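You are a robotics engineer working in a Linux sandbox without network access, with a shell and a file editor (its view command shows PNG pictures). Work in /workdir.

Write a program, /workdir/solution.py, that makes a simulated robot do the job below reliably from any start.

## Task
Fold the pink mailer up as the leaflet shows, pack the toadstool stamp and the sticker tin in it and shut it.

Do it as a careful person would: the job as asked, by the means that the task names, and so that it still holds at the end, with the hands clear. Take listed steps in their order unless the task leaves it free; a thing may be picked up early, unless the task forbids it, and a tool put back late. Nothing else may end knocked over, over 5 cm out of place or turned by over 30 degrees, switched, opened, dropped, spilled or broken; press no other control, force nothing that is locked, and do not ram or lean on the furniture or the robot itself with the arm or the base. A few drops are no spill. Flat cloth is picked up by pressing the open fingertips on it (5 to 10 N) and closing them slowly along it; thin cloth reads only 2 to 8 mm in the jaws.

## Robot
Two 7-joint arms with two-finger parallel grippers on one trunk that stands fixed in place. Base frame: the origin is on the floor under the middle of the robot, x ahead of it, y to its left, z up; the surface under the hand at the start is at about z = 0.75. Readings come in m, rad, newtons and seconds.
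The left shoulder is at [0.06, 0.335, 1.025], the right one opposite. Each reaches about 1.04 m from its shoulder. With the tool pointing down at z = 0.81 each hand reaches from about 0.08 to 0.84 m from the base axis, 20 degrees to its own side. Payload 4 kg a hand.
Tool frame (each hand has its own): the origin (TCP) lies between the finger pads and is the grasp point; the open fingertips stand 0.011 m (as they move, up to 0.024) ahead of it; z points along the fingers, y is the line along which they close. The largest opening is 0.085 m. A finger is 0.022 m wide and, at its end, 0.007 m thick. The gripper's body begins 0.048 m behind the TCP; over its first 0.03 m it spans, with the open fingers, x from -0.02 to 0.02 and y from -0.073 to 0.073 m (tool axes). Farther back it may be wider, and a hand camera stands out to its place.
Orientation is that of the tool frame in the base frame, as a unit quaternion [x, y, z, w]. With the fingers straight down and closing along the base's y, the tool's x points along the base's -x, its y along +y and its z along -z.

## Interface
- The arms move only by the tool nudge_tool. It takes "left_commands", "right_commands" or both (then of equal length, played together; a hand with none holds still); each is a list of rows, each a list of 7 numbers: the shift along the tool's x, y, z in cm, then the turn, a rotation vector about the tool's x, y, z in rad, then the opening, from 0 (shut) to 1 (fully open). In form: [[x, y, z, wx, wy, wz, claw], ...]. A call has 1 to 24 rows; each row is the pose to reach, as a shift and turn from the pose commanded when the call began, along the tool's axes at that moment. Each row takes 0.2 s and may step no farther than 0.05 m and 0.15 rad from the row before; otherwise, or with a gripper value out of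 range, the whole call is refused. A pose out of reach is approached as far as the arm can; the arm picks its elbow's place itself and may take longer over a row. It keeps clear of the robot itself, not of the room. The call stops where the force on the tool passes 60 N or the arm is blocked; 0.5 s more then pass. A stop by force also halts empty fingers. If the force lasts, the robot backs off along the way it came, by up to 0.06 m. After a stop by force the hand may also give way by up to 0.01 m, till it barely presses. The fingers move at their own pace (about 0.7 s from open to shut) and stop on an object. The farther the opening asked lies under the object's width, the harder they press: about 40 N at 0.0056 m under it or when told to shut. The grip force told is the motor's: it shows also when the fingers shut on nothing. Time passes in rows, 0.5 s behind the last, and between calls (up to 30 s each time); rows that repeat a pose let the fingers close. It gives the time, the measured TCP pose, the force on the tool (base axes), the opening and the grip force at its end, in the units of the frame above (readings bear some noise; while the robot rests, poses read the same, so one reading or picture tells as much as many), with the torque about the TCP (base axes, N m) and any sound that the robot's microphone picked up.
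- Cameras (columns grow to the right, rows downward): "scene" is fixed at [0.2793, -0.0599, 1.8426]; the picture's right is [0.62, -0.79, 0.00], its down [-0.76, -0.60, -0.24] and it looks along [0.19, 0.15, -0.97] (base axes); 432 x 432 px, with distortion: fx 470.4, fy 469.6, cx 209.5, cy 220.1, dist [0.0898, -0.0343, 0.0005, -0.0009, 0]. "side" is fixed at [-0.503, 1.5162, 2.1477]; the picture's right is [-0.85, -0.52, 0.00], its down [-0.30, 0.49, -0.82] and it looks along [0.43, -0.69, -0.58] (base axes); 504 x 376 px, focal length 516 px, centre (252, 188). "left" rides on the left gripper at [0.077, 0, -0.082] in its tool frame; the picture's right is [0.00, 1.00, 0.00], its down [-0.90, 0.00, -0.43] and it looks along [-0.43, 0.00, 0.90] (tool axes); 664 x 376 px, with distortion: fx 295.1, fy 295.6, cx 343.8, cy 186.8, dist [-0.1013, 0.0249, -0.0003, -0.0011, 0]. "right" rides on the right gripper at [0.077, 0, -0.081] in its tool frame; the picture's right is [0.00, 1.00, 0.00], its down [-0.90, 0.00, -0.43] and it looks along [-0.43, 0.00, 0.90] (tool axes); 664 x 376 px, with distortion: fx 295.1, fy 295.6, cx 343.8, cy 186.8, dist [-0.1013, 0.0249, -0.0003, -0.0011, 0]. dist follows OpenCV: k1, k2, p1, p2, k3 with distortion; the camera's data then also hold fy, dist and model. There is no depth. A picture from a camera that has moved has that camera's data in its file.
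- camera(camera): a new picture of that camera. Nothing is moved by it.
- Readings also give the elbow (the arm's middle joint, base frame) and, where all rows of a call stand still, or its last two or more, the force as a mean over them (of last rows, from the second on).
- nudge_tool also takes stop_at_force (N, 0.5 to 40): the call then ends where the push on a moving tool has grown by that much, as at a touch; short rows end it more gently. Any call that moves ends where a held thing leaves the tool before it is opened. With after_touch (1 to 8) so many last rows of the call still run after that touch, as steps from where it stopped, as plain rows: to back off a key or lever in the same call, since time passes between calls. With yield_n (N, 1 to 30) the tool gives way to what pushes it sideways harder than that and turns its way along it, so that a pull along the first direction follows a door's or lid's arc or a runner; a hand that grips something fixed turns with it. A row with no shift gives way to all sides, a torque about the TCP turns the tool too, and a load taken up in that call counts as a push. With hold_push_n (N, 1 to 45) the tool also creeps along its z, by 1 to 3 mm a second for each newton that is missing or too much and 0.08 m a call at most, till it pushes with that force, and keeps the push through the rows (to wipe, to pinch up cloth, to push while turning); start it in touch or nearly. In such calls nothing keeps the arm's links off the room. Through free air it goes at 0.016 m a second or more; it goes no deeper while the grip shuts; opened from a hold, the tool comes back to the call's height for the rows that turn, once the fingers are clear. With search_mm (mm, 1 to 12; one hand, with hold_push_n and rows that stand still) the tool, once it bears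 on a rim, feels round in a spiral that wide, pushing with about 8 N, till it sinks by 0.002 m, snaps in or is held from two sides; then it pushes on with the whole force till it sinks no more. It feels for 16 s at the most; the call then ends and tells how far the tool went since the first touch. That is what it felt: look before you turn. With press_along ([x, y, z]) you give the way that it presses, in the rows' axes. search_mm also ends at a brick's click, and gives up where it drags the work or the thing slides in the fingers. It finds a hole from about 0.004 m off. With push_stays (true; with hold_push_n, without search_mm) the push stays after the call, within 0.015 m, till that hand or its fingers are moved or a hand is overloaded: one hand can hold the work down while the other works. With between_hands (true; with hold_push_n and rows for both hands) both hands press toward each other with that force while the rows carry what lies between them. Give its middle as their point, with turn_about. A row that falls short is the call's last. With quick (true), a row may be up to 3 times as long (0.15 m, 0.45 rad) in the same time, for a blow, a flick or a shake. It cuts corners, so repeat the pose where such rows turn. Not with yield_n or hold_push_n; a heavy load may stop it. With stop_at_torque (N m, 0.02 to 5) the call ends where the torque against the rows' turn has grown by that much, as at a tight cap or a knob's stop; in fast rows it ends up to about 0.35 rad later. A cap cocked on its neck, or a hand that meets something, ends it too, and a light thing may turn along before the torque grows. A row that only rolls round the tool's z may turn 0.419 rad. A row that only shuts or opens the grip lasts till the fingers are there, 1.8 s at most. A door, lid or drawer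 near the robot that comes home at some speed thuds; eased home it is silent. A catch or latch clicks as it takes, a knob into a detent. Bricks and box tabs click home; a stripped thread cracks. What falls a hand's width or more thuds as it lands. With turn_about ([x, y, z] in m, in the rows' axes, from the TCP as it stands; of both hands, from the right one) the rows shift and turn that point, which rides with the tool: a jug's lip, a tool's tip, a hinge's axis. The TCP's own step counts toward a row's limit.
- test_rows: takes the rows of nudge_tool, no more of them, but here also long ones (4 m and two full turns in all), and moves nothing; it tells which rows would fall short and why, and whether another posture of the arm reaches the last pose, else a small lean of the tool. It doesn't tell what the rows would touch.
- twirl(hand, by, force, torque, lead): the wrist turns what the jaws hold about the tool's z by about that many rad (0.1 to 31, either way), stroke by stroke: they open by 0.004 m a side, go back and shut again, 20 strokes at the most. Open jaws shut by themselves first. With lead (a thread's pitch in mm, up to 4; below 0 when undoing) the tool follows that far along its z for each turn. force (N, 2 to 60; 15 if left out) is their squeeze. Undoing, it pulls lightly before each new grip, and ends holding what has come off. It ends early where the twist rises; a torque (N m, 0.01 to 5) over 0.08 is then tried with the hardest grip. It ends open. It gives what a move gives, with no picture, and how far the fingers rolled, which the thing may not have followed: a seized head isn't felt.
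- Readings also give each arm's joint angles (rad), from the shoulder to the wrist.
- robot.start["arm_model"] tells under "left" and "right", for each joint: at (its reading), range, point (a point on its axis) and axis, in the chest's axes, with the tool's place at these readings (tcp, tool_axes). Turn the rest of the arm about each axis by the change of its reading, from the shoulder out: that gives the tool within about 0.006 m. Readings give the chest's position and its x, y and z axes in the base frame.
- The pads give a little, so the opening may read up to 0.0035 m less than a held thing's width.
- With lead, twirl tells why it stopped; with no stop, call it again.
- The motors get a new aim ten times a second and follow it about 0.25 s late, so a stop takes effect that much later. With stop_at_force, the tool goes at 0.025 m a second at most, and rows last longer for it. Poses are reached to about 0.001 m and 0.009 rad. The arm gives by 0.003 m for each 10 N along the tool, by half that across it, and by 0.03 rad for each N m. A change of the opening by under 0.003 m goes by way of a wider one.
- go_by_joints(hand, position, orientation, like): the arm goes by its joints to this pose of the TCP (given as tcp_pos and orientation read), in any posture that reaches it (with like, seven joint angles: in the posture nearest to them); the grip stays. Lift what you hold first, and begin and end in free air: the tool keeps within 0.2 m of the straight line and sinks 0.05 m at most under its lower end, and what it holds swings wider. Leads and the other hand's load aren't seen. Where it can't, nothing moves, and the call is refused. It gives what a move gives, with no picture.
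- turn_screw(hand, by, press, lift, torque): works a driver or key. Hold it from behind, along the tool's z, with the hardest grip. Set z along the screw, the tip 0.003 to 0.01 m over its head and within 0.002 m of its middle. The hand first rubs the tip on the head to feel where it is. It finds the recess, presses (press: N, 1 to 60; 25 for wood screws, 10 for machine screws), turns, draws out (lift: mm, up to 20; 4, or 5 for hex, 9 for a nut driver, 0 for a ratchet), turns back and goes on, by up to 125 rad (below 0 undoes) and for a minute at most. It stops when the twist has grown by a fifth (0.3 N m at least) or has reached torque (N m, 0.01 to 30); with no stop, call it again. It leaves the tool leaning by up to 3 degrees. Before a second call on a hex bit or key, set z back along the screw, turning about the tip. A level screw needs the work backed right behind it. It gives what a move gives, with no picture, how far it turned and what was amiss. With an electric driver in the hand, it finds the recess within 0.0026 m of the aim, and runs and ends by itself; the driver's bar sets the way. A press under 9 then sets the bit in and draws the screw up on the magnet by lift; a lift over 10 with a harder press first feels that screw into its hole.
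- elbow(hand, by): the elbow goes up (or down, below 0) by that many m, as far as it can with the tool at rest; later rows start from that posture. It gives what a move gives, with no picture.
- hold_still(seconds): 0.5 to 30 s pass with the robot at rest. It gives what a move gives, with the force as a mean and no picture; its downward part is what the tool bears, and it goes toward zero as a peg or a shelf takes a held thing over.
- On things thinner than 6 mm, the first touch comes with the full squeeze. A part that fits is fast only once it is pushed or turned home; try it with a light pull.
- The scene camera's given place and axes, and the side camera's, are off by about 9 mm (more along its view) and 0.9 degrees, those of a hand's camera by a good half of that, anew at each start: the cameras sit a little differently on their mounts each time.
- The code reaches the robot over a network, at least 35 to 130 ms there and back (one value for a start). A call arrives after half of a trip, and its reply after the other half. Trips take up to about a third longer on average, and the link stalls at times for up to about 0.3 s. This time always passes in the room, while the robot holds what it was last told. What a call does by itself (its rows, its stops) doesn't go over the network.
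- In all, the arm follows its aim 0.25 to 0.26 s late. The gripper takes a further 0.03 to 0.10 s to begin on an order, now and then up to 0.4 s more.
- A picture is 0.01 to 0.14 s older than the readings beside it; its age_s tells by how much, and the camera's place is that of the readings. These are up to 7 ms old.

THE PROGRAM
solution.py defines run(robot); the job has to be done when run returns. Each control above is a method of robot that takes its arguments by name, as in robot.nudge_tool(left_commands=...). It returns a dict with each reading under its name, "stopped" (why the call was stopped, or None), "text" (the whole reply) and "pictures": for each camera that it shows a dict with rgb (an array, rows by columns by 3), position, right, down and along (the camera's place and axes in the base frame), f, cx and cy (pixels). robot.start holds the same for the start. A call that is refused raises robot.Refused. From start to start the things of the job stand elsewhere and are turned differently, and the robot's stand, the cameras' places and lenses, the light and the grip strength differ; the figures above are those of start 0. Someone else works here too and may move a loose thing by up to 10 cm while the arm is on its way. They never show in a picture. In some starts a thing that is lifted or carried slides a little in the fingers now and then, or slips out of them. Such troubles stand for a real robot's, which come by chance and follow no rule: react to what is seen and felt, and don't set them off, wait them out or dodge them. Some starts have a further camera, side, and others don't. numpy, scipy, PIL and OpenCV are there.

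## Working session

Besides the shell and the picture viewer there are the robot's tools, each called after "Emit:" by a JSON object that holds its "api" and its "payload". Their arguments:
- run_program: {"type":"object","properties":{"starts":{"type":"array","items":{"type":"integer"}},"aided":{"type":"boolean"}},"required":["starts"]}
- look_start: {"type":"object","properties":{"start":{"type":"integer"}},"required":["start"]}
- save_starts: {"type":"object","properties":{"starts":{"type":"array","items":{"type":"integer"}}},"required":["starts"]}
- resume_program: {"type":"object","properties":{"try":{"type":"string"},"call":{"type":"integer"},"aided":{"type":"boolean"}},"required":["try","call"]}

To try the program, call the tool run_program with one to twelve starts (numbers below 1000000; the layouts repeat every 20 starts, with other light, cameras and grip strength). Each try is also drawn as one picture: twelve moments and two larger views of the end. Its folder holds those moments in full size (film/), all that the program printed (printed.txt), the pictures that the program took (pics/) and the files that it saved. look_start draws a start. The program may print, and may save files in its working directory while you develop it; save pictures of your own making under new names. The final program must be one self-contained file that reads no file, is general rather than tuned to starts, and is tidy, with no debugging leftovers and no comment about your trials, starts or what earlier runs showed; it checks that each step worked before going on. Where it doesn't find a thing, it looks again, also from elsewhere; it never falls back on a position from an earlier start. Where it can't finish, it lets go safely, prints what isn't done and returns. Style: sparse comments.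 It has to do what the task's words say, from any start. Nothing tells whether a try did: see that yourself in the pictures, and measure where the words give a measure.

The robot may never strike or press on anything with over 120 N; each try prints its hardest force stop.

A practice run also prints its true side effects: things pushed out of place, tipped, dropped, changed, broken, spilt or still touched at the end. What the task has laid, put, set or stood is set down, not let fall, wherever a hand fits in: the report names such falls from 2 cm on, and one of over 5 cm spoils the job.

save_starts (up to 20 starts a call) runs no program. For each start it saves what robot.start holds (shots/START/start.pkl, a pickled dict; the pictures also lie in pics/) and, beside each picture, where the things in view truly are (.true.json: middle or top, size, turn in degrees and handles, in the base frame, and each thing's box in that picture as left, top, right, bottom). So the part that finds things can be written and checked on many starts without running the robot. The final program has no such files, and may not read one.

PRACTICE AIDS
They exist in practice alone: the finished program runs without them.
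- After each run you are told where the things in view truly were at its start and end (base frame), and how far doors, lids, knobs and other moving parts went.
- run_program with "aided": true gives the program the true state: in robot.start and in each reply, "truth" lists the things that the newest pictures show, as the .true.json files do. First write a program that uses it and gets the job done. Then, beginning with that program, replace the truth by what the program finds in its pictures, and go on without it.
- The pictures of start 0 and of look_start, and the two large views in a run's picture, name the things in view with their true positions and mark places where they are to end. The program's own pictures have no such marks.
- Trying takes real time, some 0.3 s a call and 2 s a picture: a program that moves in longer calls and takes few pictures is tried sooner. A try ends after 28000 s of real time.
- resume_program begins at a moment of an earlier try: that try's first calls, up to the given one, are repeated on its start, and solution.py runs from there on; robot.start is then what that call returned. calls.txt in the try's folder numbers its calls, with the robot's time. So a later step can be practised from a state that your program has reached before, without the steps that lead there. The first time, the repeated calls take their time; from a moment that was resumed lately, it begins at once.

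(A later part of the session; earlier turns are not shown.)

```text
[405] in r [  5.8 -33.4  80.7] F [1.  0.9 2.2] 526,74 2 t0 fw=87 lbe=90 lfe=90 liw=96 llw=91 low=90 lwt=83 l=69 rfe=90 rlw=90 rwt=81 tf=106
[406] let r [  5.3 -52.8  70.1] F [0.4 0.8 1.6] 526,74 2 t0 fw=87 lbe=90 lfe=90 liw=96 llw=91 low=90 lwt=83 l=70 rfe=90 rlw=90 rwt=81 tf=101
[407] 88 r [  6.2 -58.9  62.9] F [-0.8 -0.3  2. ] 526,74 2 t0 fw=87 lbe=90 lfe=90 liw=96 llw=91 low=90 lwt=83 l=85 rfe=90 rlw=90 rwt=81 tf=93
[409] home r [  5.4 -36.4  62. ] F [-0.8 -0.3  1.1] 526,73 2 t0 fw=87 lbe=90 lfe=90 liw=96 llw=91 low=90 lwt=83 l=91 rfe=89 rlw=90 rwt=81 tf=89
[416] SEEN 525,74 2 wall-=87 wall+=89 lid=84 tuck=88 ear+-=91 ear++=75 wing+=91 outer+=87 top+=90 inner+=100 ear--=90 ear-+=83 wing-=91 outer-=88 top-=85 inner-=101 1.000
[416] > shut the lid
[424] held l [ 93.6 -14.7  59.1] F [ 0.5 -1.3 16. ] 526,73 2 t0 bw=91 fw=87 lbe=90 lfe=90 liw=96 llw=91 low=90 lwt=83 l=91 riw=98 rlw=90 rwt=81 tf=89
[426] in r [  6.5 -33.3  80.2] F [-0.2  0.1  0. ] 526,73 2 t0 fw=87 lbe=90 lfe=90 liw=96 llw=91 low=90 lwt=83 l=91 rfe=89 riw=98 rlw=90 rwt=81 tf=89
[427] let r [  5.9 -53.6  69.4] F [-0.1  0.1 -0.1] 526,73 2 t0 fw=87 lbe=90 lfe=90 liw=96 llw=91 low=90 lwt=83 l=91 rfe=89 riw=98 rlw=90 rwt=81 tf=89
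[428] 88 r [  6.9 -58.3  61.8] F [-0.1 -0.2 -0.1] 526,73 2 t0 fw=87 lbe=90 lfe=90 liw=96 llw=91 low=90 lwt=83 l=91 rfe=89 riw=98 rlw=90 rwt=81 tf=89
[430] home r [  4.5 -35.5  62.3] F [-0.1  0.2  0.5] 526,73 2 t0 fw=87 lbe=90 lfe=90 liw=96 llw=91 low=90 lwt=83 l=91 rfe=89 riw=98 rlw=90 rwt=81 tf=89
[437] SEEN 525,74 2 wall-=87 wall+=89 lid=120 tuck=90 ear+-=91 ear++=75 wing+=90 outer+=87 top+=91 inner+=100 ear--=89 ear-+=84 wing-=90 outer-=88 top-=85 inner-=100 1.000
[437] The mailer is folded, packed and shut.

start 43: the program ran to its end; ended at 897 s after 461 calls; force stops 0; side effects: none; picture: runs/033_start43/film.png
truly, at the start (base frame, m): pink mailer middle [0.386, -0.079, 0.751], turned -66.0 degrees; toadstool stamp middle [0.431, 0.216, 0.759], turned 71.0 degrees; pink mailer inside top [0.389, -0.078, 0.753], turned -66.0 degrees; sticker tin middle [0.538, -0.335, 0.758], turned -167.0 degrees; pink mailer left lid wing middle [0.496, 0.078, 0.751], turned to 0.0 degrees (shut 90.0, open 0.0); pink mailer tuck flap middle [0.607, 0.02, 0.751], turned to -0.0 degrees (shut 90.0, open 0.0); pink mailer lid middle [0.536, -0.012, 0.751], turned to -0.0 degrees (shut 90.0, open 0.0); pink mailer left back ear middle [0.416, 0.053, 0.751], turned to 0.0 degrees (shut 90.0, open 0.0); pink mailer back wall middle [0.462, -0.045, 0.751], turned to -0.0 degrees (shut 90.0, open 0.0); pink mailer right inner wall middle [0.461, -0.246, 0.751], turned to 0.0 degrees (shut 90.0, open 0.0); pink mailer right wall top middle [0.448, -0.217, 0.751], turned to 0.0 degrees (shut 90.0, open 0.0); pink mailer left outer wall middle [0.337, 0.028, 0.751], turned to -0.0 degrees (shut 90.0, open 0.0); pink mailer left wall top middle [0.324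, 0.058, 0.751], turned to 0.0 degrees (shut 90.0, open 0.0); pink mailer right lid wing middle [0.577, -0.101, 0.751], turned to 0.0 degrees (shut 90.0, open 0.0); pink mailer right outer wall middle [0.434, -0.187, 0.751], turned to -0.0 degrees (shut 90.0, open 0.0); pink mailer left inner wall middle [0.311, 0.087, 0.751], turned to 0.0 degrees (shut 90.0, open 0.0)
truly, at the end (base frame, m): pink mailer middle [0.531, 0.074, 0.751], turned -84.0 degrees; toadstool stamp middle [0.527, 0.12, 0.762], turned 8.0 degrees; pink mailer inside top [0.535, 0.074, 0.753], turned -84.0 degrees; sticker tin middle [0.535, 0.058, 0.761], turned -98.0 degrees; pink mailer right wall top middle [0.54, -0.011, 0.811], turned to 81.6 degrees (shut 90.0, open 0.0); pink mailer left wall top middle [0.522, 0.158, 0.811], turned to 81.5 degrees (shut 90.0, open 0.0); pink mailer right outer wall middle [0.541, -0.015, 0.781], turned to 89.6 degrees (shut 90.0, open 0.0); pink mailer left outer wall middle [0.522, 0.162, 0.781], turned to 89.6 degrees (shut 90.0, open 0.0); pink mailer right front ear middle [0.507, -0.015, 0.782], turned to 89.4 degrees (shut 90.0, open 0.0); pink mailer left back ear middle [0.551, 0.161, 0.779], turned to 89.5 degrees (shut 90.0, open 0.0); pink mailer right lid wing middle [0.54, -0.003, 0.787], turned to 90.7 degrees (shut 90.0, open 0.0); pink mailer right inner wall middle [0.54, -0.007, 0.783], turned to 97.7 degrees (shut 90.0, open 0.0); pink mailer left lid wing middle [0.524, 0.15, 0.787], turned to 90.8 degrees (shut 90.0, open 0.0); pink mailer left inner wall middle [0.523, 0.154, 0.783], turned to 97.7 degrees (shut 90.0, open 0.0); pink mailer right back ear middle [0.569, -0.008, 0.779], turned to 89.5 degrees (shut 90.0, open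 0.0); pink mailer left front ear middle [0.489, 0.155, 0.782], turned to 89.5 degrees (shut 90.0, open 0.0)
truly, parts that move: pink mailer left lid wing turns from 90 (shut) to 0 (open) degrees: 0 at the start, 0 to 172 on the way, 90.8 at the end; pink mailer tuck flap turns from 90 (shut) to 0 (open) degrees: -0 at the start, -0 to 105.1 on the way, 88.2 at the end; pink mailer lid turns from 90 (shut) to 0 (open) degrees: -0 at the start, -5.7 to 91.3 on the way, 91.2 at the end; pink mailer left back ear turns from 90 (shut) to 0 (open) degrees: 0 at the start, -34.3 to 167.1 on the way, 89.5 at the end; pink mailer back wall turns from 90 (shut) to 0 (open) degrees: -0 at the start, -0 to 151 on the way, 91.3 at the end; pink mailer right inner wall turns from 90 (shut) to 0 (open) degrees: 0 at the start, 0 to 109.4 on the way, 97.7 at the end; pink mailer right wall top turns from 90 (shut) to 0 (open) degrees: 0 at the start, -0.9 to 98.9 on the way, 81.6 at the end; pink mailer left outer wall turns from 90 (shut) to 0 (open) degrees: -0 at the start, -0.1 to 90.4 on the way, 89.6 at the end
outer-=88 top-=88 inner-=97 0.999
[400] > crease the tuck flap
[406] wall 9.6 l [ 85.1 -19.4  30.7] F [ 0.5 -0.8  3.6] 531,74 6 t0 bw=90 fw=86 lbe=90 lfe=90 liw=99 llw=91 low=90 lwt=81 rfe=89 riw=98 rwt=81
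[408] tuck 2.8 r [ 12.8  59.8 186.1] F [ 0.2 -0.2  0.3] 531,74 6 t0 bw=90 fw=86 lbe=90 lfe=90 liw=99 llw=91 low=90 lwt=81 l=-2 rlw=91 rwt=81
[409] 84 r [ 12.2  48.7 166.9] F [ 1.  -2.1  1.2] 533,74 7 t0 bw=88 fw=86 lbe=90 lfe=90 liw=99 llw=91 low=90 lwt=81 l=-5 rlw=91 rwt=81 tf=88
[418] SEEN 532,74 6 wall-=87 wall+=87 tuck=44 ear+-=84 ear++=84 wing+=89 outer+=89 top+=84 inner+=101 ear--=96 ear-+=85 wing-=90 outer-=88 top-=88 inner-=97 1.000
[418] > shut the lid
[426] held l [ 93.4 -15.2  59.3] F [ 0.7 -1.2 16.1] 531,74 6 t0 bw=88 fw=86 lbe=90 lfe=90 liw=98 llw=91 low=90 lwt=81 rlw=91 rwt=81 tf=44
[429] in r [  6.  -35.6  81.9] F [-1.9 -1.9  2.5] 531,74 6 t0 fw=86 lbe=90 lfe=90 liw=98 llw=91 low=90 lwt=81 l=68 rfe=89 rlw=91 rwt=82 tf=104
[430] let r [  7.2 -52.5  71.1] F [1.4 2.  2.3] 531,74 6 t0 fw=83 lbe=90 lfe=90 liw=98 llw=91 low=90 lwt=81 l=68 rfe=89 rlw=91 rwt=82 tf=99
[431] 88 r [  6.2 -59.5  62.8] F [-0.  -0.4  2. ] 531,74 6 t0 fw=83 lbe=90 lfe=90 liw=98 llw=91 low=90 lwt=81 l=85 rfe=89 rlw=91 rwt=82 tf=93
[433] home r [  4.5 -36.5  61.5] F [-0.5 -0.9  1.6] 531,74 6 t0 fw=83 lbe=90 lfe=90 liw=98 llw=91 low=90 lwt=81 l=91 rfe=89 rlw=91 rwt=82 tf=88
[440] SEEN 531,74 7 wall-=85 wall+=89 lid=84 tuck=86 ear+-=83 ear++=85 wing+=91 outer+=89 top+=84 inner+=101 ear--=97 ear-+=85 wing-=91 outer-=88 top-=88 inner-=97 1.000
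[440] > shut the lid
[448] held l [ 93.3 -14.2  59.7] F [ 0.1 -0.5 15.9] 531,74 6 t0 bw=91 fw=83 lbe=90 lfe=90 liw=98 llw=91 low=90 lwt=81 l=91 rlw=91 rwt=82 tf=88
[450] in r [  5.7 -33.8  79.9] F [ 0.4  0.1 -0.2] 531,74 6 t0 fw=83 lbe=90 lfe=90 liw=98 llw=91 low=90 lwt=82 l=91 rfe=89 rlw=91 rwt=82 tf=88
[451] let r [  6.  -53.4  69. ] F [ 0.   0.1 -0.2] 531,74 6 t0 fw=83 lbe=90 lfe=90 liw=98 llw=91 low=90 lwt=82 l=91 rfe=89 rlw=91 rwt=82 tf=88
[452] 88 r [  6.  -59.5  61.1] F [-0.  -0.1 -0.2] 531,74 6 t0 fw=83 lbe=90 lfe=90 liw=98 llw=91 low=90 lwt=82 l=91 rfe=89 rlw=91 rwt=82 tf=88
[454] home r [  5.3 -36.9  61.6] F [-0.2  0.2  0.4] 531,74 6 t0 fw=83 lbe=90 lfe=90 liw=98 llw=91 low=90 lwt=82 l=91 rfe=89 rlw=91 rwt=82 tf=88
[461] SEEN 531,74 6 wall-=83 wall+=89 lid=106 tuck=74 ear+-=84 ear++=85 wing+=90 outer+=89 top+=85 inner+=101 ear--=97 ear-+=85 wing-=90 outer-=88 top-=89 inner-=96 1.000
[461] The mailer is folded, packed and shut.

start 47: the program ran to its end; ended at 806 s after 437 calls; force stops 0; side effects: none; picture: runs/033_start47/film.png
truly, at the start (base frame, m): pink mailer middle [0.475, -0.044, 0.751], turned -135.0 degrees; toadstool stamp middle [0.542, 0.329, 0.759], turned -115.0 degrees; pink mailer inside top [0.478, -0.047, 0.753], turned -135.0 degrees; sticker tin middle [0.445, -0.306, 0.758], turned 140.0 degrees; pink mailer left front ear middle [0.494, 0.09, 0.751], turned to -0.0 degrees (shut 90.0, open 0.0); pink mailer right lid wing middle [0.523, -0.23, 0.751], turned to 0.0 degrees (shut 90.0, open 0.0); pink mailer right back ear middle [0.457, -0.179, 0.751], turned to 0.0 degrees (shut 90.0, open 0.0); pink mailer left inner wall middle [0.604, 0.086, 0.751], turned to 0.0 degrees (shut 90.0, open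 0.0); pink mailer left wall top middle [0.581, 0.063, 0.751], turned to 0.0 degrees (shut 90.0, open 0.0); pink mailer left outer wall middle [0.558, 0.04, 0.751], turned to -0.0 degrees (shut 90.0, open 0.0); pink mailer lid middle [0.592, -0.16, 0.751], turned to -0.0 degrees (shut 90.0, open 0.0); pink mailer right wall top middle [0.369, -0.151, 0.751], turned to 0.0 degrees (shut 90.0, open 0.0); pink mailer right outer wall middle [0.392, -0.128, 0.751], turned to -0.0 degrees (shut 90.0, open 0.0); pink mailer back wall middle [0.534, -0.103, 0.751], turned to -0.0 degrees (shut 90.0, open 0.0); pink mailer right inner wall middle [0.347, -0.174, 0.751], turned to 0.0 degrees (shut 90.0, open 0.0); pink mailer front wall middle [0.417, 0.014, 0.751], turned to 0.0 degrees (shut 90.0, open 0.0)
truly, at the end (base frame, m): pink mailer middle [0.527, 0.068, 0.751], turned -87.0 degrees; toadstool stamp middle [0.525, 0.117, 0.762], turned -176.0 degrees; pink mailer inside top [0.531, 0.068, 0.753], turned -87.0 degrees; sticker tin middle [0.525, 0.049, 0.761], turned -157.0 degrees; pink mailer left wall top middle [0.523, 0.153, 0.811], turned to 81.7 degrees (shut 90.0, open 0.0); pink mailer right wall top middle [0.532, -0.017, 0.811], turned to 81.0 degrees (shut 90.0, open 0.0); pink mailer left outer wall middle [0.522, 0.156, 0.781], turned to 89.6 degrees (shut 90.0, open 0.0); pink mailer right outer wall middle [0.532, -0.02, 0.781], turned to 89.6 degrees (shut 90.0, open 0.0); pink mailer left lid wing middle [0.524, 0.145, 0.787], turned to 90.7 degrees (shut 90.0, open 0.0); pink mailer left back ear middle [0.552, 0.155, 0.779], turned to 89.5 degrees (shut 90.0, open 0.0); pink mailer left inner wall middle [0.523, 0.149, 0.783], turned to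 97.5 degrees (shut 90.0, open 0.0); pink mailer right lid wing middle [0.532, -0.009, 0.787], turned to 90.3 degrees (shut 90.0, open 0.0); pink mailer right inner wall middle [0.532, -0.013, 0.783], turned to 98.3 degrees (shut 90.0, open 0.0); pink mailer right front ear middle [0.5, -0.019, 0.781], turned to 89.4 degrees (shut 90.0, open 0.0); pink mailer right back ear middle [0.561, -0.015, 0.779], turned to 89.5 degrees (shut 90.0, open 0.0); pink mailer left front ear middle [0.491, 0.151, 0.781], turned to 89.5 degrees (shut 90.0, open 0.0)
truly, parts that move: pink mailer left front ear turns from 90 (shut) to 0 (open) degrees: -0 at the start, -35.4 to 172 on the way, 89.5 at the end; pink mailer right lid wing turns from 90 (shut) to 0 (open) degrees: 0 at the start, 0 to 172 on the way, 90.3 at the end; pink mailer right back ear turns from 90 (shut) to 0 (open) degrees: 0 at the start, -33.3 to 162.7 on the way, 89.5 at the end; pink mailer left inner wall turns from 90 (shut) to 0 (open) degrees: 0 at the start, 0 to 110 on the way, 97.5 at the end; pink mailer left wall top turns from 90 (shut) to 0 (open) degrees: 0 at the start, -0.8 to 98.9 on the way, 81.7 at the end; pink mailer left outer wall turns from 90 (shut) to 0 (open) degrees: -0 at the start, -0.1 to 90.4 on the way, 89.6 at the end; pink mailer lid turns from 90 (shut) to 0 (open) degrees: -0 at the start, -6.1 to 91.2 on the way, 91.2 at the end; pink mailer right wall top turns from 90 (shut) to 0 (open) degrees: 0 at the start, -0.8 to 99.2 on the way, 81 at the end
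outer-=87 top-=88 inner-=99 0.999
[377] > crease the tuck flap
[383] wall 9.4 l [ 84.1 -19.3  31. ] F [0.1 0.1 2.8] 527,68 3 t0 bw=90 fw=86 lbe=90 lfe=90 liw=99 llw=91 low=90 lwt=82 l=-1 rfe=90 riw=98 rwt=81
[385] tuck 2.6 r [ 12.   59.8 186.7] F [0.8 0.1 1. ] 527,68 3 t0 bw=90 fw=86 lbe=90 lfe=90 liw=99 llw=91 low=90 lwt=82 l=-2 rlw=90 rwt=81
[386] 84 r [ 11.8  48.7 166.6] F [ 0.8 -2.2  0.6] 528,68 3 t0 bw=88 fw=86 lbe=90 lfe=90 liw=99 llw=91 low=90 lwt=82 l=-6 rlw=90 rwt=81 tf=89
[395] SEEN 525,67 3 wall-=86 wall+=87 tuck=46 ear+-=92 ear++=81 wing+=87 outer+=89 top+=92 inner+=95 ear--=92 ear-+=78 wing-=90 outer-=87 top-=88 inner-=98 0.999
[395] > shut the lid
[402] held l [ 93.6 -15.3  60. ] F [ 0.3 -2.  14.4] 527,68 3 t0 bw=88 fw=86 lbe=90 lfe=90 liw=98 llw=91 low=90 lwt=82 rlw=90 rwt=81 tf=44
[405] in r [  6.6 -34.9  80.3] F [-0.2 -1.5  1.5] 527,68 3 t0 fw=86 lbe=90 lfe=90 liw=98 llw=91 low=90 lwt=82 l=70 rfe=89 rlw=90 rwt=81 tf=101
[406] let r [  6.6 -53.3  70.6] F [-1.3  1.1  1.7] 527,68 3 t0 fw=86 lbe=90 lfe=90 liw=98 llw=91 low=90 lwt=82 l=70 rfe=89 rlw=90 rwt=81 tf=101
[407] 88 r [  6.7 -58.3  62.8] F [-0.7 -0.4  1.8] 527,68 3 t0 fw=86 lbe=90 lfe=90 liw=98 llw=91 low=90 lwt=82 l=86 rfe=89 rlw=90 rwt=81 tf=93
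[409] home r [  4.7 -37.1  61.9] F [-0.3  0.7  1.2] 527,68 3 t0 fw=86 lbe=90 lfe=90 liw=98 llw=91 low=90 lwt=82 l=91 rfe=89 rlw=90 rwt=81 tf=88
[416] SEEN 525,66 3 wall-=86 wall+=88 lid=85 tuck=87 ear+-=92 ear++=81 wing+=91 outer+=89 top+=91 inner+=94 ear--=92 ear-+=78 wing-=90 outer-=87 top-=88 inner-=98 0.999
[416] > shut the lid
[424] held l [ 93.3 -15.   60.3] F [-0.2 -1.1 16.3] 527,68 3 t0 bw=91 fw=86 lbe=90 lfe=90 liw=98 llw=91 low=90 lwt=82 l=91 rlw=90 rwt=81 tf=88
[426] in r [  5.6 -33.9  80.3] F [-0.1 -0.1 -0.1] 527,68 3 t0 fw=86 lbe=90 lfe=90 liw=98 llw=91 low=90 lwt=82 l=91 rfe=89 rlw=90 rwt=81 tf=88
[427] let r [  5.8 -53.7  69.2] F [-0.4 -0.  -0. ] 527,68 3 t0 fw=86 lbe=90 lfe=90 liw=98 llw=91 low=90 lwt=82 l=91 rfe=89 rlw=90 rwt=81 tf=88
[428] 88 r [  5.9 -59.3  62.7] F [-0.3 -0.2  0.1] 527,68 3 t0 fw=86 lbe=90 lfe=90 liw=98 llw=91 low=90 lwt=82 l=91 rfe=89 rlw=90 rwt=81 tf=88
[430] home r [  4.6 -36.8  61.7] F [ 0.3 -0.5  0.9] 527,68 3 t0 fw=86 lbe=90 lfe=90 liw=98 llw=91 low=90 lwt=82 l=91 rfe=89 rlw=90 rwt=81 tf=88
[437] SEEN 526,66 3 wall-=86 wall+=89 lid=119 tuck=90 ear+-=93 ear++=81 wing+=90 outer+=89 top+=91 inner+=94 ear--=92 ear-+=77 wing-=90 outer-=87 top-=89 inner-=98 0.999
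[437] The mailer is folded, packed and shut.

start 48: the program ran to its end; ended at 936 s after 479 calls; force stops 0; side effects: none; picture: runs/033_start48/film.png
truly, at the start (base frame, m): pink mailer middle [0.47, 0.014, 0.751], turned -59.0 degrees; toadstool stamp middle [0.463, 0.25, 0.759], turned -178.0 degrees; pink mailer inside top [0.473, 0.017, 0.753], turned -59.0 degrees; sticker tin middle [0.489, -0.268, 0.758], turned -115.0 degrees; pink mailer right inner wall middle [0.564, -0.143, 0.751], turned to 0.0 degrees (shut 90.0, open 0.0); pink mailer right front ear middle [0.455, -0.12, 0.751], turned to -0.0 degrees (shut 90.0, open 0.0); pink mailer right wall top middle [0.547, -0.115, 0.751], turned to 0.0 degrees (shut 90.0, open 0.0); pink mailer right outer wall middle [0.53, -0.087, 0.751], turned to -0.0 degrees (shut 90.0, open 0.0); pink mailer left back ear middle [0.484, 0.149, 0.751], turned to 0.0 degrees (shut 90.0, open 0.0); pink mailer left lid wing middle [0.561, 0.184, 0.751], turned to 0.0 degrees (shut 90.0, open 0.0); pink mailer left inner wall middle [0.376, 0.172, 0.751], turned to 0.0 degrees (shut 90.0, open 0.0); pink mailer left wall top middle [0.393, 0.144, 0.751], turned to 0.0 degrees (shut 90.0, open 0.0); pink mailer left outer wall middle [0.409, 0.116, 0.751], turned to -0.0 degrees (shut 90.0, open 0.0); pink mailer right back ear middle [0.596, -0.037, 0.751], turned to 0.0 degrees (shut 90.0, open 0.0); pink mailer front wall middle [0.399, -0.028, 0.751], turned to 0.0 degrees (shut 90.0, open 0.0); pink mailer lid middle [0.611, 0.099, 0.751], turned to -0.0 degrees (shut 90.0, open 0.0)
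truly, at the end (base frame, m): pink mailer middle [0.579, 0.092, 0.751], turned -59.0 degrees; toadstool stamp middle [0.556, 0.134, 0.762], turned 35.0 degrees; pink mailer inside top [0.582, 0.094, 0.753], turned -59.0 degrees; sticker tin middle [0.593, 0.076, 0.761], turned -31.0 degrees; pink mailer left lid wing middle [0.545, 0.161, 0.829], turned to 90.9 degrees (shut 90.0, open 0.0); pink mailer left wall top middle [0.535, 0.165, 0.811], turned to 81.3 degrees (shut 90.0, open 0.0); pink mailer left back ear middle [0.563, 0.182, 0.782], turned to 89.4 degrees (shut 90.0, open 0.0); pink mailer tuck flap middle [0.543, 0.07, 0.88], turned to 41.2 degrees (shut 90.0, open 0.0); pink mailer lid middle [0.598, 0.103, 0.845], turned to 54.9 degrees (shut 90.0, open 0.0); pink mailer right lid wing middle [0.625, 0.03, 0.829], turned to 90.8 degrees (shut 90.0, open 0.0); pink mailer left outer wall middle [0.533, 0.167, 0.781], turned to 89.5 degrees (shut 90.0, open 0.0); pink mailer left inner wall middle [0.537, 0.161, 0.783], turned to 98.0 degrees (shut 90.0, open 0.0); pink mailer right wall top middle [0.623, 0.019, 0.811], turned to 81.8 degrees (shut 90.0, open 0.0); pink mailer right front ear middle [0.596, 0.003, 0.781], turned to 89.4 degrees (shut 90.0, open 0.0); pink mailer left front ear middle [0.508, 0.148, 0.781], turned to 89.4 degrees (shut 90.0, open 0.0); pink mailer right outer wall middle [0.625, 0.016, 0.781], turned to 89.5 degrees (shut 90.0, open 0.0)
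truly, parts that move: pink mailer right inner wall turns from 90 (shut) to 0 (open) degrees: 0 at the start, 0 to 110.2 on the way, 97.4 at the end; pink mailer right front ear turns from 90 (shut) to 0 (open) degrees: -0 at the start, -41.2 to 170.8 on the way, 89.4 at the end; pink mailer right wall top turns from 90 (shut) to 0 (open) degrees: 0 at the start, -0.9 to 99.2 on the way, 81.8 at the end; pink mailer right outer wall turns from 90 (shut) to 0 (open) degrees: -0 at the start, -0.1 to 90.4 on the way, 89.5 at the end; pink mailer left back ear turns from 90 (shut) to 0 (open) degrees: 0 at the start, -38.2 to 165.7 on the way, 89.4 at the end; pink mailer left lid wing turns from 90 (shut) to 0 (open) degrees: 0 at the start, 0 to 172 on the way, 90.9 at the end; pink mailer left inner wall turns from 90 (shut) to 0 (open) degrees: 0 at the start, 0 to 109.4 on the way, 98 at the end; pink mailer left wall top turns from 90 (shut) to 0 (open) degrees: 0 at the start, -0.9 to 99.3 on the way, 81.3 at the end
lw=91 low=90 lwt=81 l=80 rfe=89 rlw=91 rwt=82 tf=48
[426] 88 r [  4.1 -58.5  65.8] F [ 0.2 -0.4  3.8] 532,65 5 t0 fw=87 lbe=89 lfe=89 liw=98 llw=91 low=90 lwt=81 l=89 rfe=89 rlw=91 rwt=82 tf=37
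[428] home r [  3.4 -34.7  67.9] F [ 3.7 -3.  11.2] 534,66 6 t0 fw=87 lbe=89 lfe=89 liw=98 llw=91 low=90 lwt=81 l=94 rfe=89 rlw=91 rwt=82 tf=12
[435] SEEN 534,67 6 wall-=87 wall+=84 lid=54 tuck=31 ear+-=93 ear++=87 wing+=96 outer+=88 top+=92 inner+=95 ear--=91 ear-+=79 wing-=91 outer-=89 top-=88 inner-=97 1.000
[435] > shut the lid
[443] held l [ 93.1 -15.2  59.3] F [ 0.9 -1.6 16. ] 534,66 6 t0 bw=84 fw=87 lbe=90 lfe=90 liw=98 llw=91 low=90 lwt=81 l=54 rlw=91 rwt=82 tf=31
[445] in r [  5.9 -35.8  82.6] F [ 2.1 -3.2  5.5] 535,66 7 t0 fw=87 lbe=90 lfe=90 liw=98 llw=91 low=90 lwt=81 l=90 rfe=89 rlw=91 rwt=82 tf=41
[446] let r [  4.8 -52.4  69.9] F [-0.3  0.7  0.9] 536,66 7 t0 fw=87 lbe=90 lfe=90 liw=98 llw=91 low=90 lwt=81 l=79 rfe=89 rlw=91 rwt=82 tf=41
[447] 88 r [  5.1 -57.4  64.7] F [ 0.6 -0.9  3.8] 536,66 7 t0 fw=87 lbe=90 lfe=90 liw=98 llw=91 low=90 lwt=81 l=91 rfe=89 rlw=91 rwt=82 tf=32
[449] home r [  2.7 -36.1  64. ] F [-0.8 -1.   3.3] 559,78 19 t0 fw=87 lbe=91 lfe=90 liw=98 llw=91 low=90 lwt=81 l=88 rfe=89 rlw=91 rwt=82 tf=48
[456] SEEN 559,78 19 wall-=87 wall+=83 lid=55 tuck=40 ear+-=93 ear++=87 wing+=95 outer+=88 top+=91 inner+=95 ear--=91 ear-+=79 wing-=97 outer-=88 top-=88 inner-=97 1.000
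[456] > shut the lid
[465] held l [ 92.7 -15.2  59.4] F [ 0.3 -1.8 15.6] 559,78 20 t0 bw=83 fw=87 lbe=90 lfe=90 liw=98 llw=91 low=90 lwt=81 l=54 rlw=91 rwt=82 tf=41
[467] in r [  5.5 -34.6  82.5] F [ 1.  -2.9  4. ] 562,79 21 t0 fw=87 lbe=89 lfe=89 liw=98 llw=91 low=90 lwt=81 l=90 rfe=89 rlw=91 rwt=82 tf=43
[468] let r [  4.7 -52.   71. ] F [0.9 0.5 0.8] 562,79 21 t0 fw=87 lbe=89 lfe=89 liw=98 llw=91 low=90 lwt=81 l=80 rfe=89 rlw=91 rwt=82 tf=41
[469] 88 r [  5.3 -58.2  64.3] F [ 0.3 -1.   4.3] 562,79 21 t0 fw=87 lbe=89 lfe=89 liw=98 llw=91 low=90 lwt=81 l=91 rfe=89 rlw=91 rwt=82 tf=30
[470]   STOP stopped in row 6 (right hand): the held thing left the tool; the commanded pose is now the measured one
[472] home r [  4.4 -35.6  65.9] F [ 1.5 -3.1  8.6] 579,92 31 t0 fw=87 lbe=91 lfe=90 liw=98 llw=91 low=90 lwt=81 l=89 rfe=89 rlw=91 rwt=82 tf=48
[479] SEEN 580,92 31 wall-=86 wall+=83 lid=55 tuck=40 ear+-=93 ear++=85 wing+=94 outer+=88 top+=91 inner+=95 ear--=90 ear-+=81 wing-=97 outer-=89 top-=88 inner-=97 1.000
[479] Stopped: could not shut the lid. Not done: shut the lid.

start 50: the program ran to its end; ended at 894 s after 470 calls; force stops 0; side effects: none; picture: runs/033_start50/film.png
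truly, at the start (base frame, m): pink mailer middle [0.426, -0.073, 0.751], turned -62.0 degrees; toadstool stamp middle [0.423, 0.341, 0.759], turned -160.0 degrees; pink mailer inside top [0.43, -0.071, 0.753], turned -62.0 degrees; sticker tin middle [0.355, -0.299, 0.758], turned -161.0 degrees; pink mailer right inner wall middle [0.511, -0.235, 0.751], turned to 0.0 degrees (shut 90.0, open 0.0); pink mailer right wall top middle [0.496, -0.206, 0.751], turned to 0.0 degrees (shut 90.0, open 0.0); pink mailer right front ear middle [0.404, -0.207, 0.751], turned to -0.0 degrees (shut 90.0, open 0.0); pink mailer right outer wall middle [0.481, -0.177, 0.751], turned to -0.0 degrees (shut 90.0, open 0.0); pink mailer left back ear middle [0.448, 0.061, 0.751], turned to 0.0 degrees (shut 90.0, open 0.0); pink mailer right back ear middle [0.549, -0.131, 0.751], turned to 0.0 degrees (shut 90.0, open 0.0); pink mailer left lid wing middle [0.526, 0.091, 0.751], turned to 0.0 degrees (shut 90.0, open 0.0); pink mailer left inner wall middle [0.341, 0.089, 0.751], turned to 0.0 degrees (shut 90.0, open 0.0); pink mailer left wall top middle [0.356, 0.061, 0.751], turned to 0.0 degrees (shut 90.0, open 0.0); pink mailer left outer wall middle [0.371, 0.032, 0.751], turned to -0.0 degrees (shut 90.0, open 0.0); pink mailer front wall middle [0.353, -0.111, 0.751], turned to 0.0 degrees (shut 90.0, open 0.0); pink mailer back wall middle [0.5, -0.034, 0.751], turned to -0.0 degrees (shut 90.0, open 0.0)
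truly, at the end (base frame, m): pink mailer middle [0.557, 0.08, 0.751], turned -73.0 degrees; toadstool stamp middle [0.543, 0.124, 0.762], turned 19.0 degrees; pink mailer inside top [0.561, 0.081, 0.753], turned -73.0 degrees; sticker tin middle [0.559, 0.061, 0.761], turned -83.0 degrees; pink mailer left lid wing middle [0.541, 0.155, 0.827], turned to 90.5 degrees (shut 90.0, open 0.0); pink mailer right lid wing middle [0.586, 0.008, 0.827], turned to 90.4 degrees (shut 90.0, open 0.0); pink mailer left wall top middle [0.532, 0.162, 0.811], turned to 81.9 degrees (shut 90.0, open 0.0); pink mailer right wall top middle [0.582, -0.002, 0.811], turned to 81.8 degrees (shut 90.0, open 0.0); pink mailer tuck flap middle [0.517, 0.068, 0.889], turned to 13.3 degrees (shut 90.0, open 0.0); pink mailer right front ear middle [0.549, -0.011, 0.782], turned to 89.4 degrees (shut 90.0, open 0.0); pink mailer left back ear middle [0.565, 0.171, 0.782], turned to 89.6 degrees (shut 90.0, open 0.0); pink mailer left outer wall middle [0.531, 0.165, 0.781], turned to 89.5 degrees (shut 90.0, open 0.0); pink mailer right outer wall middle [0.583, -0.005, 0.781], turned to 89.5 degrees (shut 90.0, open 0.0); pink mailer left inner wall middle [0.533, 0.158, 0.782], turned to 97.4 degrees (shut 90.0, open 0.0); pink mailer right inner wall middle [0.581, 0.002, 0.783], turned to 97.4 degrees (shut 90.0, open 0.0); pink mailer lid middle [0.577, 0.086, 0.844], turned to 56.8 degrees (shut 90.0, open 0.0)
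truly, parts that move: pink mailer right inner wall turns from 90 (shut) to 0 (open) degrees: 0 at the start, 0 to 109.9 on the way, 97.4 at the end; pink mailer right wall top turns from 90 (shut) to 0 (open) degrees: 0 at the start, -0.8 to 99.1 on the way, 81.8 at the end; pink mailer right front ear turns from 90 (shut) to 0 (open) degrees: -0 at the start, -38.3 to 171.2 on the way, 89.4 at the end; pink mailer right outer wall turns from 90 (shut) to 0 (open) degrees: -0 at the start, -0.1 to 90.4 on the way, 89.5 at the end; pink mailer left back ear turns from 90 (shut) to 0 (open) degrees: 0 at the start, -25.5 to 163.9 on the way, 89.6 at the end; pink mailer right back ear turns from 90 (shut) to 0 (open) degrees: 0 at the start, -25.5 to 165.9 on the way, 89.5 at the end; pink mailer left lid wing turns from 90 (shut) to 0 (open) degrees: 0 at the start, 0 to 172 on the way, 90.5 at the end; pink mailer left inner wall turns from 90 (shut) to 0 (open) degrees: 0 at the start, 0 to 110.2 on the way, 97.4 at the end
89 rlw=90 rwt=82 tf=71
[417] let r [  4.1 -53.9  70.8] F [0.6 1.2 1.2] 540,74 9 t0 fw=87 lbe=90 lfe=90 liw=98 llw=91 low=90 lwt=82 l=76 rfe=89 rlw=90 rwt=82 tf=48
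[418] 88 r [  4.4 -59.8  65. ] F [ 0.2 -0.3  4. ] 540,74 9 t0 fw=87 lbe=90 lfe=90 liw=98 llw=91 low=90 lwt=82 l=86 rfe=89 rlw=90 rwt=82 tf=38
[420] home r [  1.9 -36.8  68.5] F [ 0.6 -3.3 10. ] 541,74 9 t0 fw=87 lbe=90 lfe=90 liw=98 llw=91 low=90 lwt=82 l=90 rfe=89 rlw=90 rwt=82 tf=15
[427] SEEN 541,74 9 wall-=86 wall+=87 lid=53 tuck=35 ear+-=83 ear++=83 wing+=94 outer+=90 top+=86 inner+=100 ear--=94 ear-+=78 wing-=96 outer-=87 top-=88 inner-=98 1.000
[427] > shut the lid
[435] held l [ 93.9 -15.3  59.4] F [ 0.5 -1.7 15.9] 541,74 9 t0 bw=88 fw=87 lbe=90 lfe=90 liw=98 llw=91 low=90 lwt=82 l=52 rlw=90 rwt=82 tf=35
[437] in r [  5.2 -35.9  83.5] F [ 3.4 -4.8  6.4] 544,75 11 t0 fw=87 lbe=90 lfe=89 liw=97 llw=91 low=90 lwt=82 l=84 rfe=89 rlw=90 rwt=82 tf=61
[438] let r [  4.5 -53.5  71.1] F [0.8 0.8 0.8] 544,75 11 t0 fw=87 lbe=90 lfe=89 liw=97 llw=91 low=90 lwt=82 l=80 rfe=89 rlw=90 rwt=82 tf=46
[439] 88 r [  4.1 -58.9  65.6] F [ 0.  -0.7  4.8] 544,75 10 t0 fw=87 lbe=89 lfe=89 liw=97 llw=91 low=90 lwt=82 l=92 rfe=89 rlw=90 rwt=82 tf=31
[441] home r [  3.7 -38.5  68.1] F [ 3.9 -7.6 12.1] 558,82 17 t0 fw=87 lbe=91 lfe=90 liw=97 llw=91 low=90 lwt=82 l=88 rfe=89 rlw=90 rwt=82 tf=48
[448] SEEN 557,82 18 wall-=87 wall+=82 lid=54 tuck=46 ear+-=83 ear++=82 wing+=95 outer+=90 top+=86 inner+=100 ear--=94 ear-+=79 wing-=98 outer-=87 top-=88 inner-=97 1.000
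[448] > shut the lid
[456] held l [ 93.2 -14.4  59.6] F [ 1.2 -1.5 16.2] 557,82 18 t0 bw=83 fw=87 lbe=90 lfe=90 liw=97 llw=90 low=90 lwt=82 l=53 rlw=90 rwt=82 tf=46
[458] in r [  4.5 -32.   93.1] F [-0.5 -3.1 19.1] 558,82 18 t0 fw=87 lbe=90 lfe=90 liw=97 llw=90 low=90 lwt=82 l=70 rfe=89 rlw=90 rwt=82 tf=91
[459] let r [  5.6 -48.4  79.7] F [-1.   0.6 12.2] 558,82 18 t0 fw=83 lbe=90 lfe=90 liw=97 llw=90 low=90 lwt=82 l=71 rfe=89 rlw=90 rwt=82 tf=85
[460] 88 r [  4.5 -48.3  87.6] F [-2.8  2.7 31.7] 558,82 18 t0 fw=83 lbe=90 lfe=90 liw=97 llw=90 low=90 lwt=82 l=72 rfe=89 rlw=90 rwt=82 tf=84
[462] home r [  2.8 -37.2  64.1] F [-0.7 -1.9  6.8] 557,80 17 t0 fw=83 lbe=90 lfe=90 liw=97 llw=90 low=90 lwt=82 l=97 rfe=89 rlw=90 rwt=82 tf=-7
[470] SEEN 556,79 17 wall-=85 wall+=81 lid=59 tuck=15 ear+-=83 ear++=81 wing+=96 outer+=90 top+=86 inner+=100 ear--=94 ear-+=79 wing-=98 outer-=87 top-=89 inner-=97 0.999
[470] Stopped: could not shut the lid. Not done: shut the lid.

start 51: the program ran to its end; ended at 781 s after 403 calls; force stops 0; side effects: none; picture: runs/033_start51/film.png
truly, at the start (base frame, m): pink mailer middle [0.523, 0.014, 0.751], turned -147.0 degrees; toadstool stamp middle [0.507, 0.394, 0.759], turned 102.0 degrees; pink mailer inside top [0.525, 0.011, 0.753], turned -147.0 degrees; sticker tin middle [0.335, -0.261, 0.758], turned -64.0 degrees; pink mailer left front ear middle [0.569, 0.142, 0.751], turned to -0.0 degrees (shut 90.0, open 0.0); pink mailer front wall middle [0.477, 0.083, 0.751], turned to 0.0 degrees (shut 90.0, open 0.0); pink mailer right back ear middle [0.477, -0.113, 0.751], turned to 0.0 degrees (shut 90.0, open 0.0); pink mailer right inner wall middle [0.37, -0.086, 0.751], turned to 0.0 degrees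 (shut 90.0, open 0.0); pink mailer right lid wing middle [0.531, -0.178, 0.751], turned to 0.0 degrees (shut 90.0, open 0.0); pink mailer right wall top middle [0.397, -0.068, 0.751], turned to 0.0 degrees (shut 90.0, open 0.0); pink mailer left wall top middle [0.649, 0.097, 0.751], turned to 0.0 degrees (shut 90.0, open 0.0); pink mailer right outer wall middle [0.424, -0.05, 0.751], turned to -0.0 degrees (shut 90.0, open 0.0); pink mailer left inner wall middle [0.676, 0.115, 0.751], turned to 0.0 degrees (shut 90.0, open 0.0); pink mailer left outer wall middle [0.621, 0.079, 0.751], turned to -0.0 degrees (shut 90.0, open 0.0); pink mailer back wall middle [0.568, -0.055, 0.751], turned to -0.0 degrees (shut 90.0, open 0.0); pink mailer lid middle [0.613, -0.123, 0.751], turned to -0.0 degrees (shut 90.0, open 0.0)
truly, at the end (base frame, m): pink mailer middle [0.527, 0.069, 0.751], turned -87.0 degrees; toadstool stamp middle [0.53, 0.113, 0.762], turned 2.0 degrees; pink mailer inside top [0.531, 0.069, 0.753], turned -87.0 degrees; sticker tin middle [0.527, 0.05, 0.761], turned -3.0 degrees; pink mailer right wall top middle [0.532, -0.016, 0.811], turned to 81.7 degrees (shut 90.0, open 0.0); pink mailer left wall top middle [0.522, 0.154, 0.811], turned to 81.2 degrees (shut 90.0, open 0.0); pink mailer right outer wall middle [0.532, -0.019, 0.781], turned to 89.6 degrees (shut 90.0, open 0.0); pink mailer left outer wall middle [0.522, 0.158, 0.781], turned to 89.6 degrees (shut 90.0, open 0.0); pink mailer right lid wing middle [0.532, -0.008, 0.787], turned to 90.0 degrees (shut 90.0, open 0.0); pink mailer left lid wing middle [0.523, 0.146, 0.787], turned to 90.0 degrees (shut 90.0, open 0.0); pink mailer left back ear middle [0.551, 0.156, 0.779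], turned to 89.5 degrees (shut 90.0, open 0.0); pink mailer right inner wall middle [0.532, -0.012, 0.783], turned to 97.5 degrees (shut 90.0, open 0.0); pink mailer left inner wall middle [0.522, 0.15, 0.783], turned to 98.1 degrees (shut 90.0, open 0.0); pink mailer right front ear middle [0.5, -0.018, 0.781], turned to 89.4 degrees (shut 90.0, open 0.0); pink mailer right back ear middle [0.562, -0.014, 0.779], turned to 89.5 degrees (shut 90.0, open 0.0); pink mailer left front ear middle [0.49, 0.152, 0.781], turned to 89.5 degrees (shut 90.0, open 0.0)
truly, parts that move: pink mailer left front ear turns from 90 (shut) to 0 (open) degrees: -0 at the start, -35.7 to 172 on the way, 89.5 at the end; pink mailer front wall turns from 90 (shut) to 0 (open) degrees: 0 at the start, 0 to 151.7 on the way, 86.4 at the end; pink mailer right back ear turns from 90 (shut) to 0 (open) degrees: 0 at the start, -35.8 to 163.4 on the way, 89.5 at the end; pink mailer right inner wall turns from 90 (shut) to 0 (open) degrees: 0 at the start, 0 to 109.4 on the way, 97.5 at the end; pink mailer right lid wing turns from 90 (shut) to 0 (open) degrees: 0 at the start, 0 to 172 on the way, 90 at the end; pink mailer right wall top turns from 90 (shut) to 0 (open) degrees: 0 at the start, -0.9 to 99.2 on the way, 81.7 at the end; pink mailer left wall top turns from 90 (shut) to 0 (open) degrees: 0 at the start, -0.9 to 99 on the way, 81.2 at the end; pink mailer right outer wall turns from 90 (shut) to 0 (open) degrees: -0 at the start, -0 to 90.4 on the way, 89.6 at the end
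=90 lwt=80 l=-6 rbe=90 riw=98 rlw=172 rwt=81
[341] off r [128.8  22.6 191.9] F [0.2 0.3 0.1] 527,70 3 t0 bw=90 fw=86 lbe=90 lfe=90 liw=100 low=90 lwt=80 l=-2 rlw=91 rwt=81
[347] SEEN 525,70 3 wall-=87 wall+=89 ear+-=89 ear++=77 wing+=90 outer+=88 top+=90 inner+=100 ear--=94 ear-+=85 outer-=88 top-=85 inner-=100 1.000
[347] > fold the left wing
[353] wall 9.5 r [ 83.8 -19.5  30.9] F [-0.1  0.9  2.8] 527,71 3 t0 bw=90 fw=86 lfe=90 liw=99 lwt=80 l=-1 rbe=90 rfe=90 riw=99 rlw=91 row=90 rwt=81
[356] swung l [ 39.2  45.6 100.2] F [ 1.4 -1.2  0. ] 530,69 2 t0 fw=86 lbe=90 llw=172 lwt=80 l=-6 rbe=90 rfe=90 riw=99 rlw=91 row=90 rwt=81 tf=1
[357] off l [130.1  21.8 192.6] F [-0.8 -0.7 -0.2] 527,71 3 t0 bw=90 fw=86 llw=91 lwt=80 l=-1 rbe=90 rfe=90 riw=99 rlw=91 row=90 rwt=81 tf=1
[363] SEEN 526,70 4 wall-=87 wall+=90 ear+-=89 ear++=77 wing+=90 outer+=88 top+=90 inner+=100 ear--=94 ear-+=85 wing-=90 outer-=88 top-=85 inner-=100 1.000
[363] > crease the tuck flap
[369] wall 9.5 l [ 84.5 -19.3  30.1] F [0.2 0.8 2.6] 527,70 4 t0 bw=90 fw=86 lbe=90 lfe=90 liw=100 llw=91 low=90 lwt=81 rfe=90 riw=98 rwt=82
[371] tuck 2.9 r [ 12.1  60.1 186.3] F [-0.4 -0.5  0.1] 527,69 4 t0 bw=90 fw=86 lbe=90 lfe=90 liw=100 llw=91 low=90 lwt=81 l=-2 rlw=90 rwt=82
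[372] 84 r [ 12.4  48.6 166.9] F [-0.3 -2.3  0.2] 528,69 4 t0 bw=88 fw=86 lbe=90 lfe=90 liw=100 llw=91 low=90 lwt=81 l=-5 rlw=90 rwt=82 tf=88
[381] SEEN 526,69 4 wall-=87 wall+=87 tuck=47 ear+-=89 ear++=76 wing+=89 outer+=87 top+=90 inner+=100 ear--=94 ear-+=84 wing-=89 outer-=88 top-=86 inner-=100 1.000
[381] > shut the lid
[389] held l [ 93.2 -14.9  59.8] F [ 0.5 -0.8 16.1] 527,69 3 t0 bw=87 fw=86 lbe=90 lfe=90 liw=98 llw=90 low=90 lwt=81 rlw=90 rwt=82 tf=44
[392] in r [  5.7 -34.   82.3] F [-0.7 -1.3  2.4] 527,69 3 t0 fw=86 lbe=90 lfe=90 liw=98 llw=90 low=90 lwt=81 l=68 rfe=90 rlw=90 rwt=82 tf=104
[393] let r [  5.5 -52.9  71.8] F [0.6 1.3 2.3] 527,69 3 t0 fw=86 lbe=90 lfe=90 liw=98 llw=90 low=90 lwt=81 l=69 rfe=89 rlw=90 rwt=82 tf=101
[394] 88 r [  5.4 -59.3  63. ] F [ 0.2 -0.6  1.2] 527,69 3 t0 fw=86 lbe=90 lfe=90 liw=98 llw=90 low=90 lwt=81 l=85 rfe=89 rlw=90 rwt=82 tf=93
[396] home r [  4.  -36.9  62.3] F [ 0.5 -0.2  0.9] 527,69 3 t0 fw=86 lbe=90 lfe=90 liw=98 llw=90 low=90 lwt=81 l=91 rfe=89 rlw=90 rwt=82 tf=89
[403] SEEN 526,69 3 wall-=86 wall+=89 lid=107 tuck=76 ear+-=89 ear++=76 wing+=90 outer+=87 top+=91 inner+=100 ear--=94 ear-+=84 wing-=90 outer-=88 top-=86 inner-=100 1.000
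[403] The mailer is folded, packed and shut.

start 52: the program ran to its end; ended at 866 s after 442 calls; force stops 0; side effects: none; picture: runs/033_start52/film.png
truly, at the start (base frame, m): pink mailer middle [0.412, -0.001, 0.751], turned -147.0 degrees; toadstool stamp middle [0.385, 0.283, 0.759], turned -92.0 degrees; pink mailer inside top [0.414, -0.005, 0.753], turned -147.0 degrees; sticker tin middle [0.51, -0.404, 0.758], turned 15.0 degrees; pink mailer tuck flap middle [0.545, -0.204, 0.751], turned to -0.0 degrees (shut 90.0, open 0.0); pink mailer right lid wing middle [0.42, -0.193, 0.751], turned to 0.0 degrees (shut 90.0, open 0.0); pink mailer lid middle [0.502, -0.139, 0.751], turned to -0.0 degrees (shut 90.0, open 0.0); pink mailer back wall middle [0.458, -0.071, 0.751], turned to -0.0 degrees (shut 90.0, open 0.0); pink mailer right back ear middle [0.366, -0.129, 0.751], turned to 0.0 degrees (shut 90.0, open 0.0); pink mailer left lid wing middle [0.585, -0.085, 0.751], turned to 0.0 degrees (shut 90.0, open 0.0); pink mailer left front ear middle [0.458, 0.126, 0.751], turned to -0.0 degrees (shut 90.0, open 0.0); pink mailer front wall middle [0.366, 0.068, 0.751], turned to 0.0 degrees (shut 90.0, open 0.0); pink mailer left outer wall middle [0.51, 0.063, 0.751], turned to -0.0 degrees (shut 90.0, open 0.0); pink mailer left wall top middle [0.538, 0.081, 0.751], turned to 0.0 degrees (shut 90.0, open 0.0); pink mailer left back ear middle [0.547, -0.01, 0.751], turned to 0.0 degrees (shut 90.0, open 0.0); pink mailer left inner wall middle [0.565, 0.099, 0.751], turned to 0.0 degrees (shut 90.0, open 0.0)
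truly, at the end (base frame, m): pink mailer middle [0.569, 0.083, 0.751], turned -64.0 degrees; toadstool stamp middle [0.548, 0.126, 0.762], turned -153.0 degrees; pink mailer inside top [0.573, 0.085, 0.753], turned -64.0 degrees; sticker tin middle [0.579, 0.065, 0.761], turned 102.0 degrees; pink mailer left lid wing middle [0.543, 0.156, 0.83], turned to 90.7 degrees (shut 90.0, open 0.0); pink mailer left wall top middle [0.532, 0.16, 0.811], turned to 81.9 degrees (shut 90.0, open 0.0); pink mailer right lid wing middle [0.609, 0.017, 0.83], turned to 90.7 degrees (shut 90.0, open 0.0); pink mailer left back ear middle [0.563, 0.175, 0.782], turned to 89.4 degrees (shut 90.0, open 0.0); pink mailer tuck flap middle [0.532, 0.066, 0.876], turned to 52.7 degrees (shut 90.0, open 0.0); pink mailer right wall top middle [0.606, 0.006, 0.811], turned to 80.8 degrees (shut 90.0, open 0.0); pink mailer left outer wall middle [0.531, 0.163, 0.781], turned to 89.6 degrees (shut 90.0, open 0.0); pink mailer lid middle [0.59, 0.093, 0.846], turned to 54.0 degrees (shut 90.0, open 0.0); pink mailer left inner wall middle [0.534, 0.157, 0.782], turned to 97.4 degrees (shut 90.0, open 0.0); pink mailer right front ear middle [0.579, -0.006, 0.779], turned to 89.5 degrees (shut 90.0, open 0.0); mailer leaflet middle [0.772, -0.091, 0.883], turned -94.0 degrees; pink mailer left front ear middle [0.506, 0.147, 0.779], turned to 89.5 degrees (shut 90.0, open 0.0)
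truly, parts that move: pink mailer tuck flap turns from 90 (shut) to 0 (open) degrees: -0 at the start, -0 to 99.2 on the way, 52.7 at the end; pink mailer right lid wing turns from 90 (shut) to 0 (open) degrees: 0 at the start, 0 to 172 on the way, 90.7 at the end; pink mailer lid turns from 90 (shut) to 0 (open) degrees: -0 at the start, -6.7 to 91.4 on the way, 54 at the end; pink mailer back wall turns from 90 (shut) to 0 (open) degrees: -0 at the start, -0 to 151.4 on the way, 83 at the end; pink mailer right back ear turns from 90 (shut) to 0 (open) degrees: 0 at the start, -35.5 to 165.2 on the way, 89.5 at the end; pink mailer left lid wing turns from 90 (shut) to 0 (open) degrees: 0 at the start, 0 to 172 on the way, 90.7 at the end; pink mailer left front ear turns from 90 (shut) to 0 (open) degrees: -0 at the start, -36.7 to 172 on the way, 89.5 at the end; pink mailer front wall turns from 90 (shut) to 0 (open) degrees: 0 at the start, -0.1 to 152.1 on the way, 91.3 at the end
89 lbe=90 lfe=90 liw=98 llw=91 low=90 lwt=82 l=85 rfe=90 rlw=91 rwt=81 tf=50
[391] home r [  4.1 -37.8  68.3] F [ 2.3 -5.3 11.9] 530,65 3 t0 fw=89 lbe=90 lfe=90 liw=98 llw=91 low=90 lwt=82 l=89 rfe=90 rlw=91 rwt=81 tf=19
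[398] SEEN 529,64 3 wall-=87 wall+=88 lid=53 tuck=36 ear+-=92 ear++=83 wing+=96 outer+=88 top+=84 inner+=102 ear--=92 ear-+=77 wing-=88 outer-=88 top-=88 inner-=98 0.998
[398] > shut the lid
[406] held l [ 93.1 -14.4  59.8] F [ 0.8 -2.  16.4] 530,65 3 t0 bw=89 fw=89 lbe=90 lfe=90 liw=98 llw=91 low=90 lwt=82 l=51 rlw=91 rwt=81 tf=40
[408] in r [  6.7 -35.9  82.9] F [ 1.3 -5.   5.8] 531,65 4 t0 fw=91 lbe=90 lfe=90 liw=98 llw=91 low=90 lwt=82 l=78 rfe=90 rlw=91 rwt=81 tf=81
[409] let r [  6.5 -52.   70.3] F [0.4 0.5 0.8] 531,65 4 t0 fw=91 lbe=90 lfe=90 liw=98 llw=91 low=90 lwt=82 l=79 rfe=90 rlw=91 rwt=81 tf=52
[410] 88 r [  5.7 -58.4  64.6] F [-0.4 -1.4  5.1] 531,65 4 t0 fw=91 lbe=90 lfe=90 liw=98 llw=91 low=90 lwt=82 l=90 rfe=90 rlw=91 rwt=81 tf=41
[411]   STOP stopped in row 6 (right hand): the held thing left the tool; the commanded pose is now the measured one
[413] home r [  4.7 -37.3  66.2] F [ 3.4 -5.4  5.9] 550,73 14 t0 fw=91 lbe=90 lfe=90 liw=98 llw=91 low=90 lwt=82 l=85 rfe=90 rlw=91 rwt=81 tf=66
[420] SEEN 549,72 14 wall-=87 wall+=83 lid=53 tuck=51 ear+-=92 ear++=81 wing+=97 outer+=88 top+=85 inner+=102 ear--=92 ear-+=78 wing-=98 outer-=88 top-=88 inner-=98 0.996
[420] > shut the lid
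[428] held l [ 94.6 -15.2  59.4] F [ 0.7 -1.9 16.2] 549,73 14 t0 bw=83 fw=91 lbe=91 lfe=90 liw=98 llw=91 low=90 lwt=82 l=52 rlw=91 rwt=81 tf=53
[430] in r [  5.5 -30.9  94.5] F [ 2.5 -4.7 23. ] 550,73 14 t0 fw=91 lbe=90 lfe=90 liw=97 llw=91 low=90 lwt=82 l=69 rfe=90 rlw=91 rwt=81 tf=93
[431] let r [  5.7 -51.3  71.2] F [0.3 0.5 1. ] 550,73 14 t0 fw=91 lbe=91 lfe=90 liw=97 llw=91 low=90 lwt=82 l=79 rfe=90 rlw=91 rwt=81 tf=53
[432] 88 r [  5.6 -57.1  65.6] F [ 0.9 -0.8  4.2] 550,73 14 t0 fw=91 lbe=91 lfe=90 liw=97 llw=91 low=90 lwt=82 l=91 rfe=90 rlw=91 rwt=81 tf=40
[433]   STOP stopped in row 6 (right hand): the held thing left the tool; the commanded pose is now the measured one
[435] home r [  6.4 -36.   64.5] F [ 2.  -4.6  5. ] 569,83 26 t0 fw=91 lbe=91 lfe=90 liw=97 llw=91 low=90 lwt=82 l=87 rfe=90 rlw=91 rwt=81 tf=61
[442] SEEN 569,83 25 wall-=90 wall+=83 lid=55 tuck=51 ear+-=92 ear++=82 wing+=93 outer+=88 top+=85 inner+=102 ear--=92 ear-+=80 wing-=98 outer-=89 top-=88 inner-=98 1.000
[442] Stopped: could not shut the lid. Not done: shut the lid.
```

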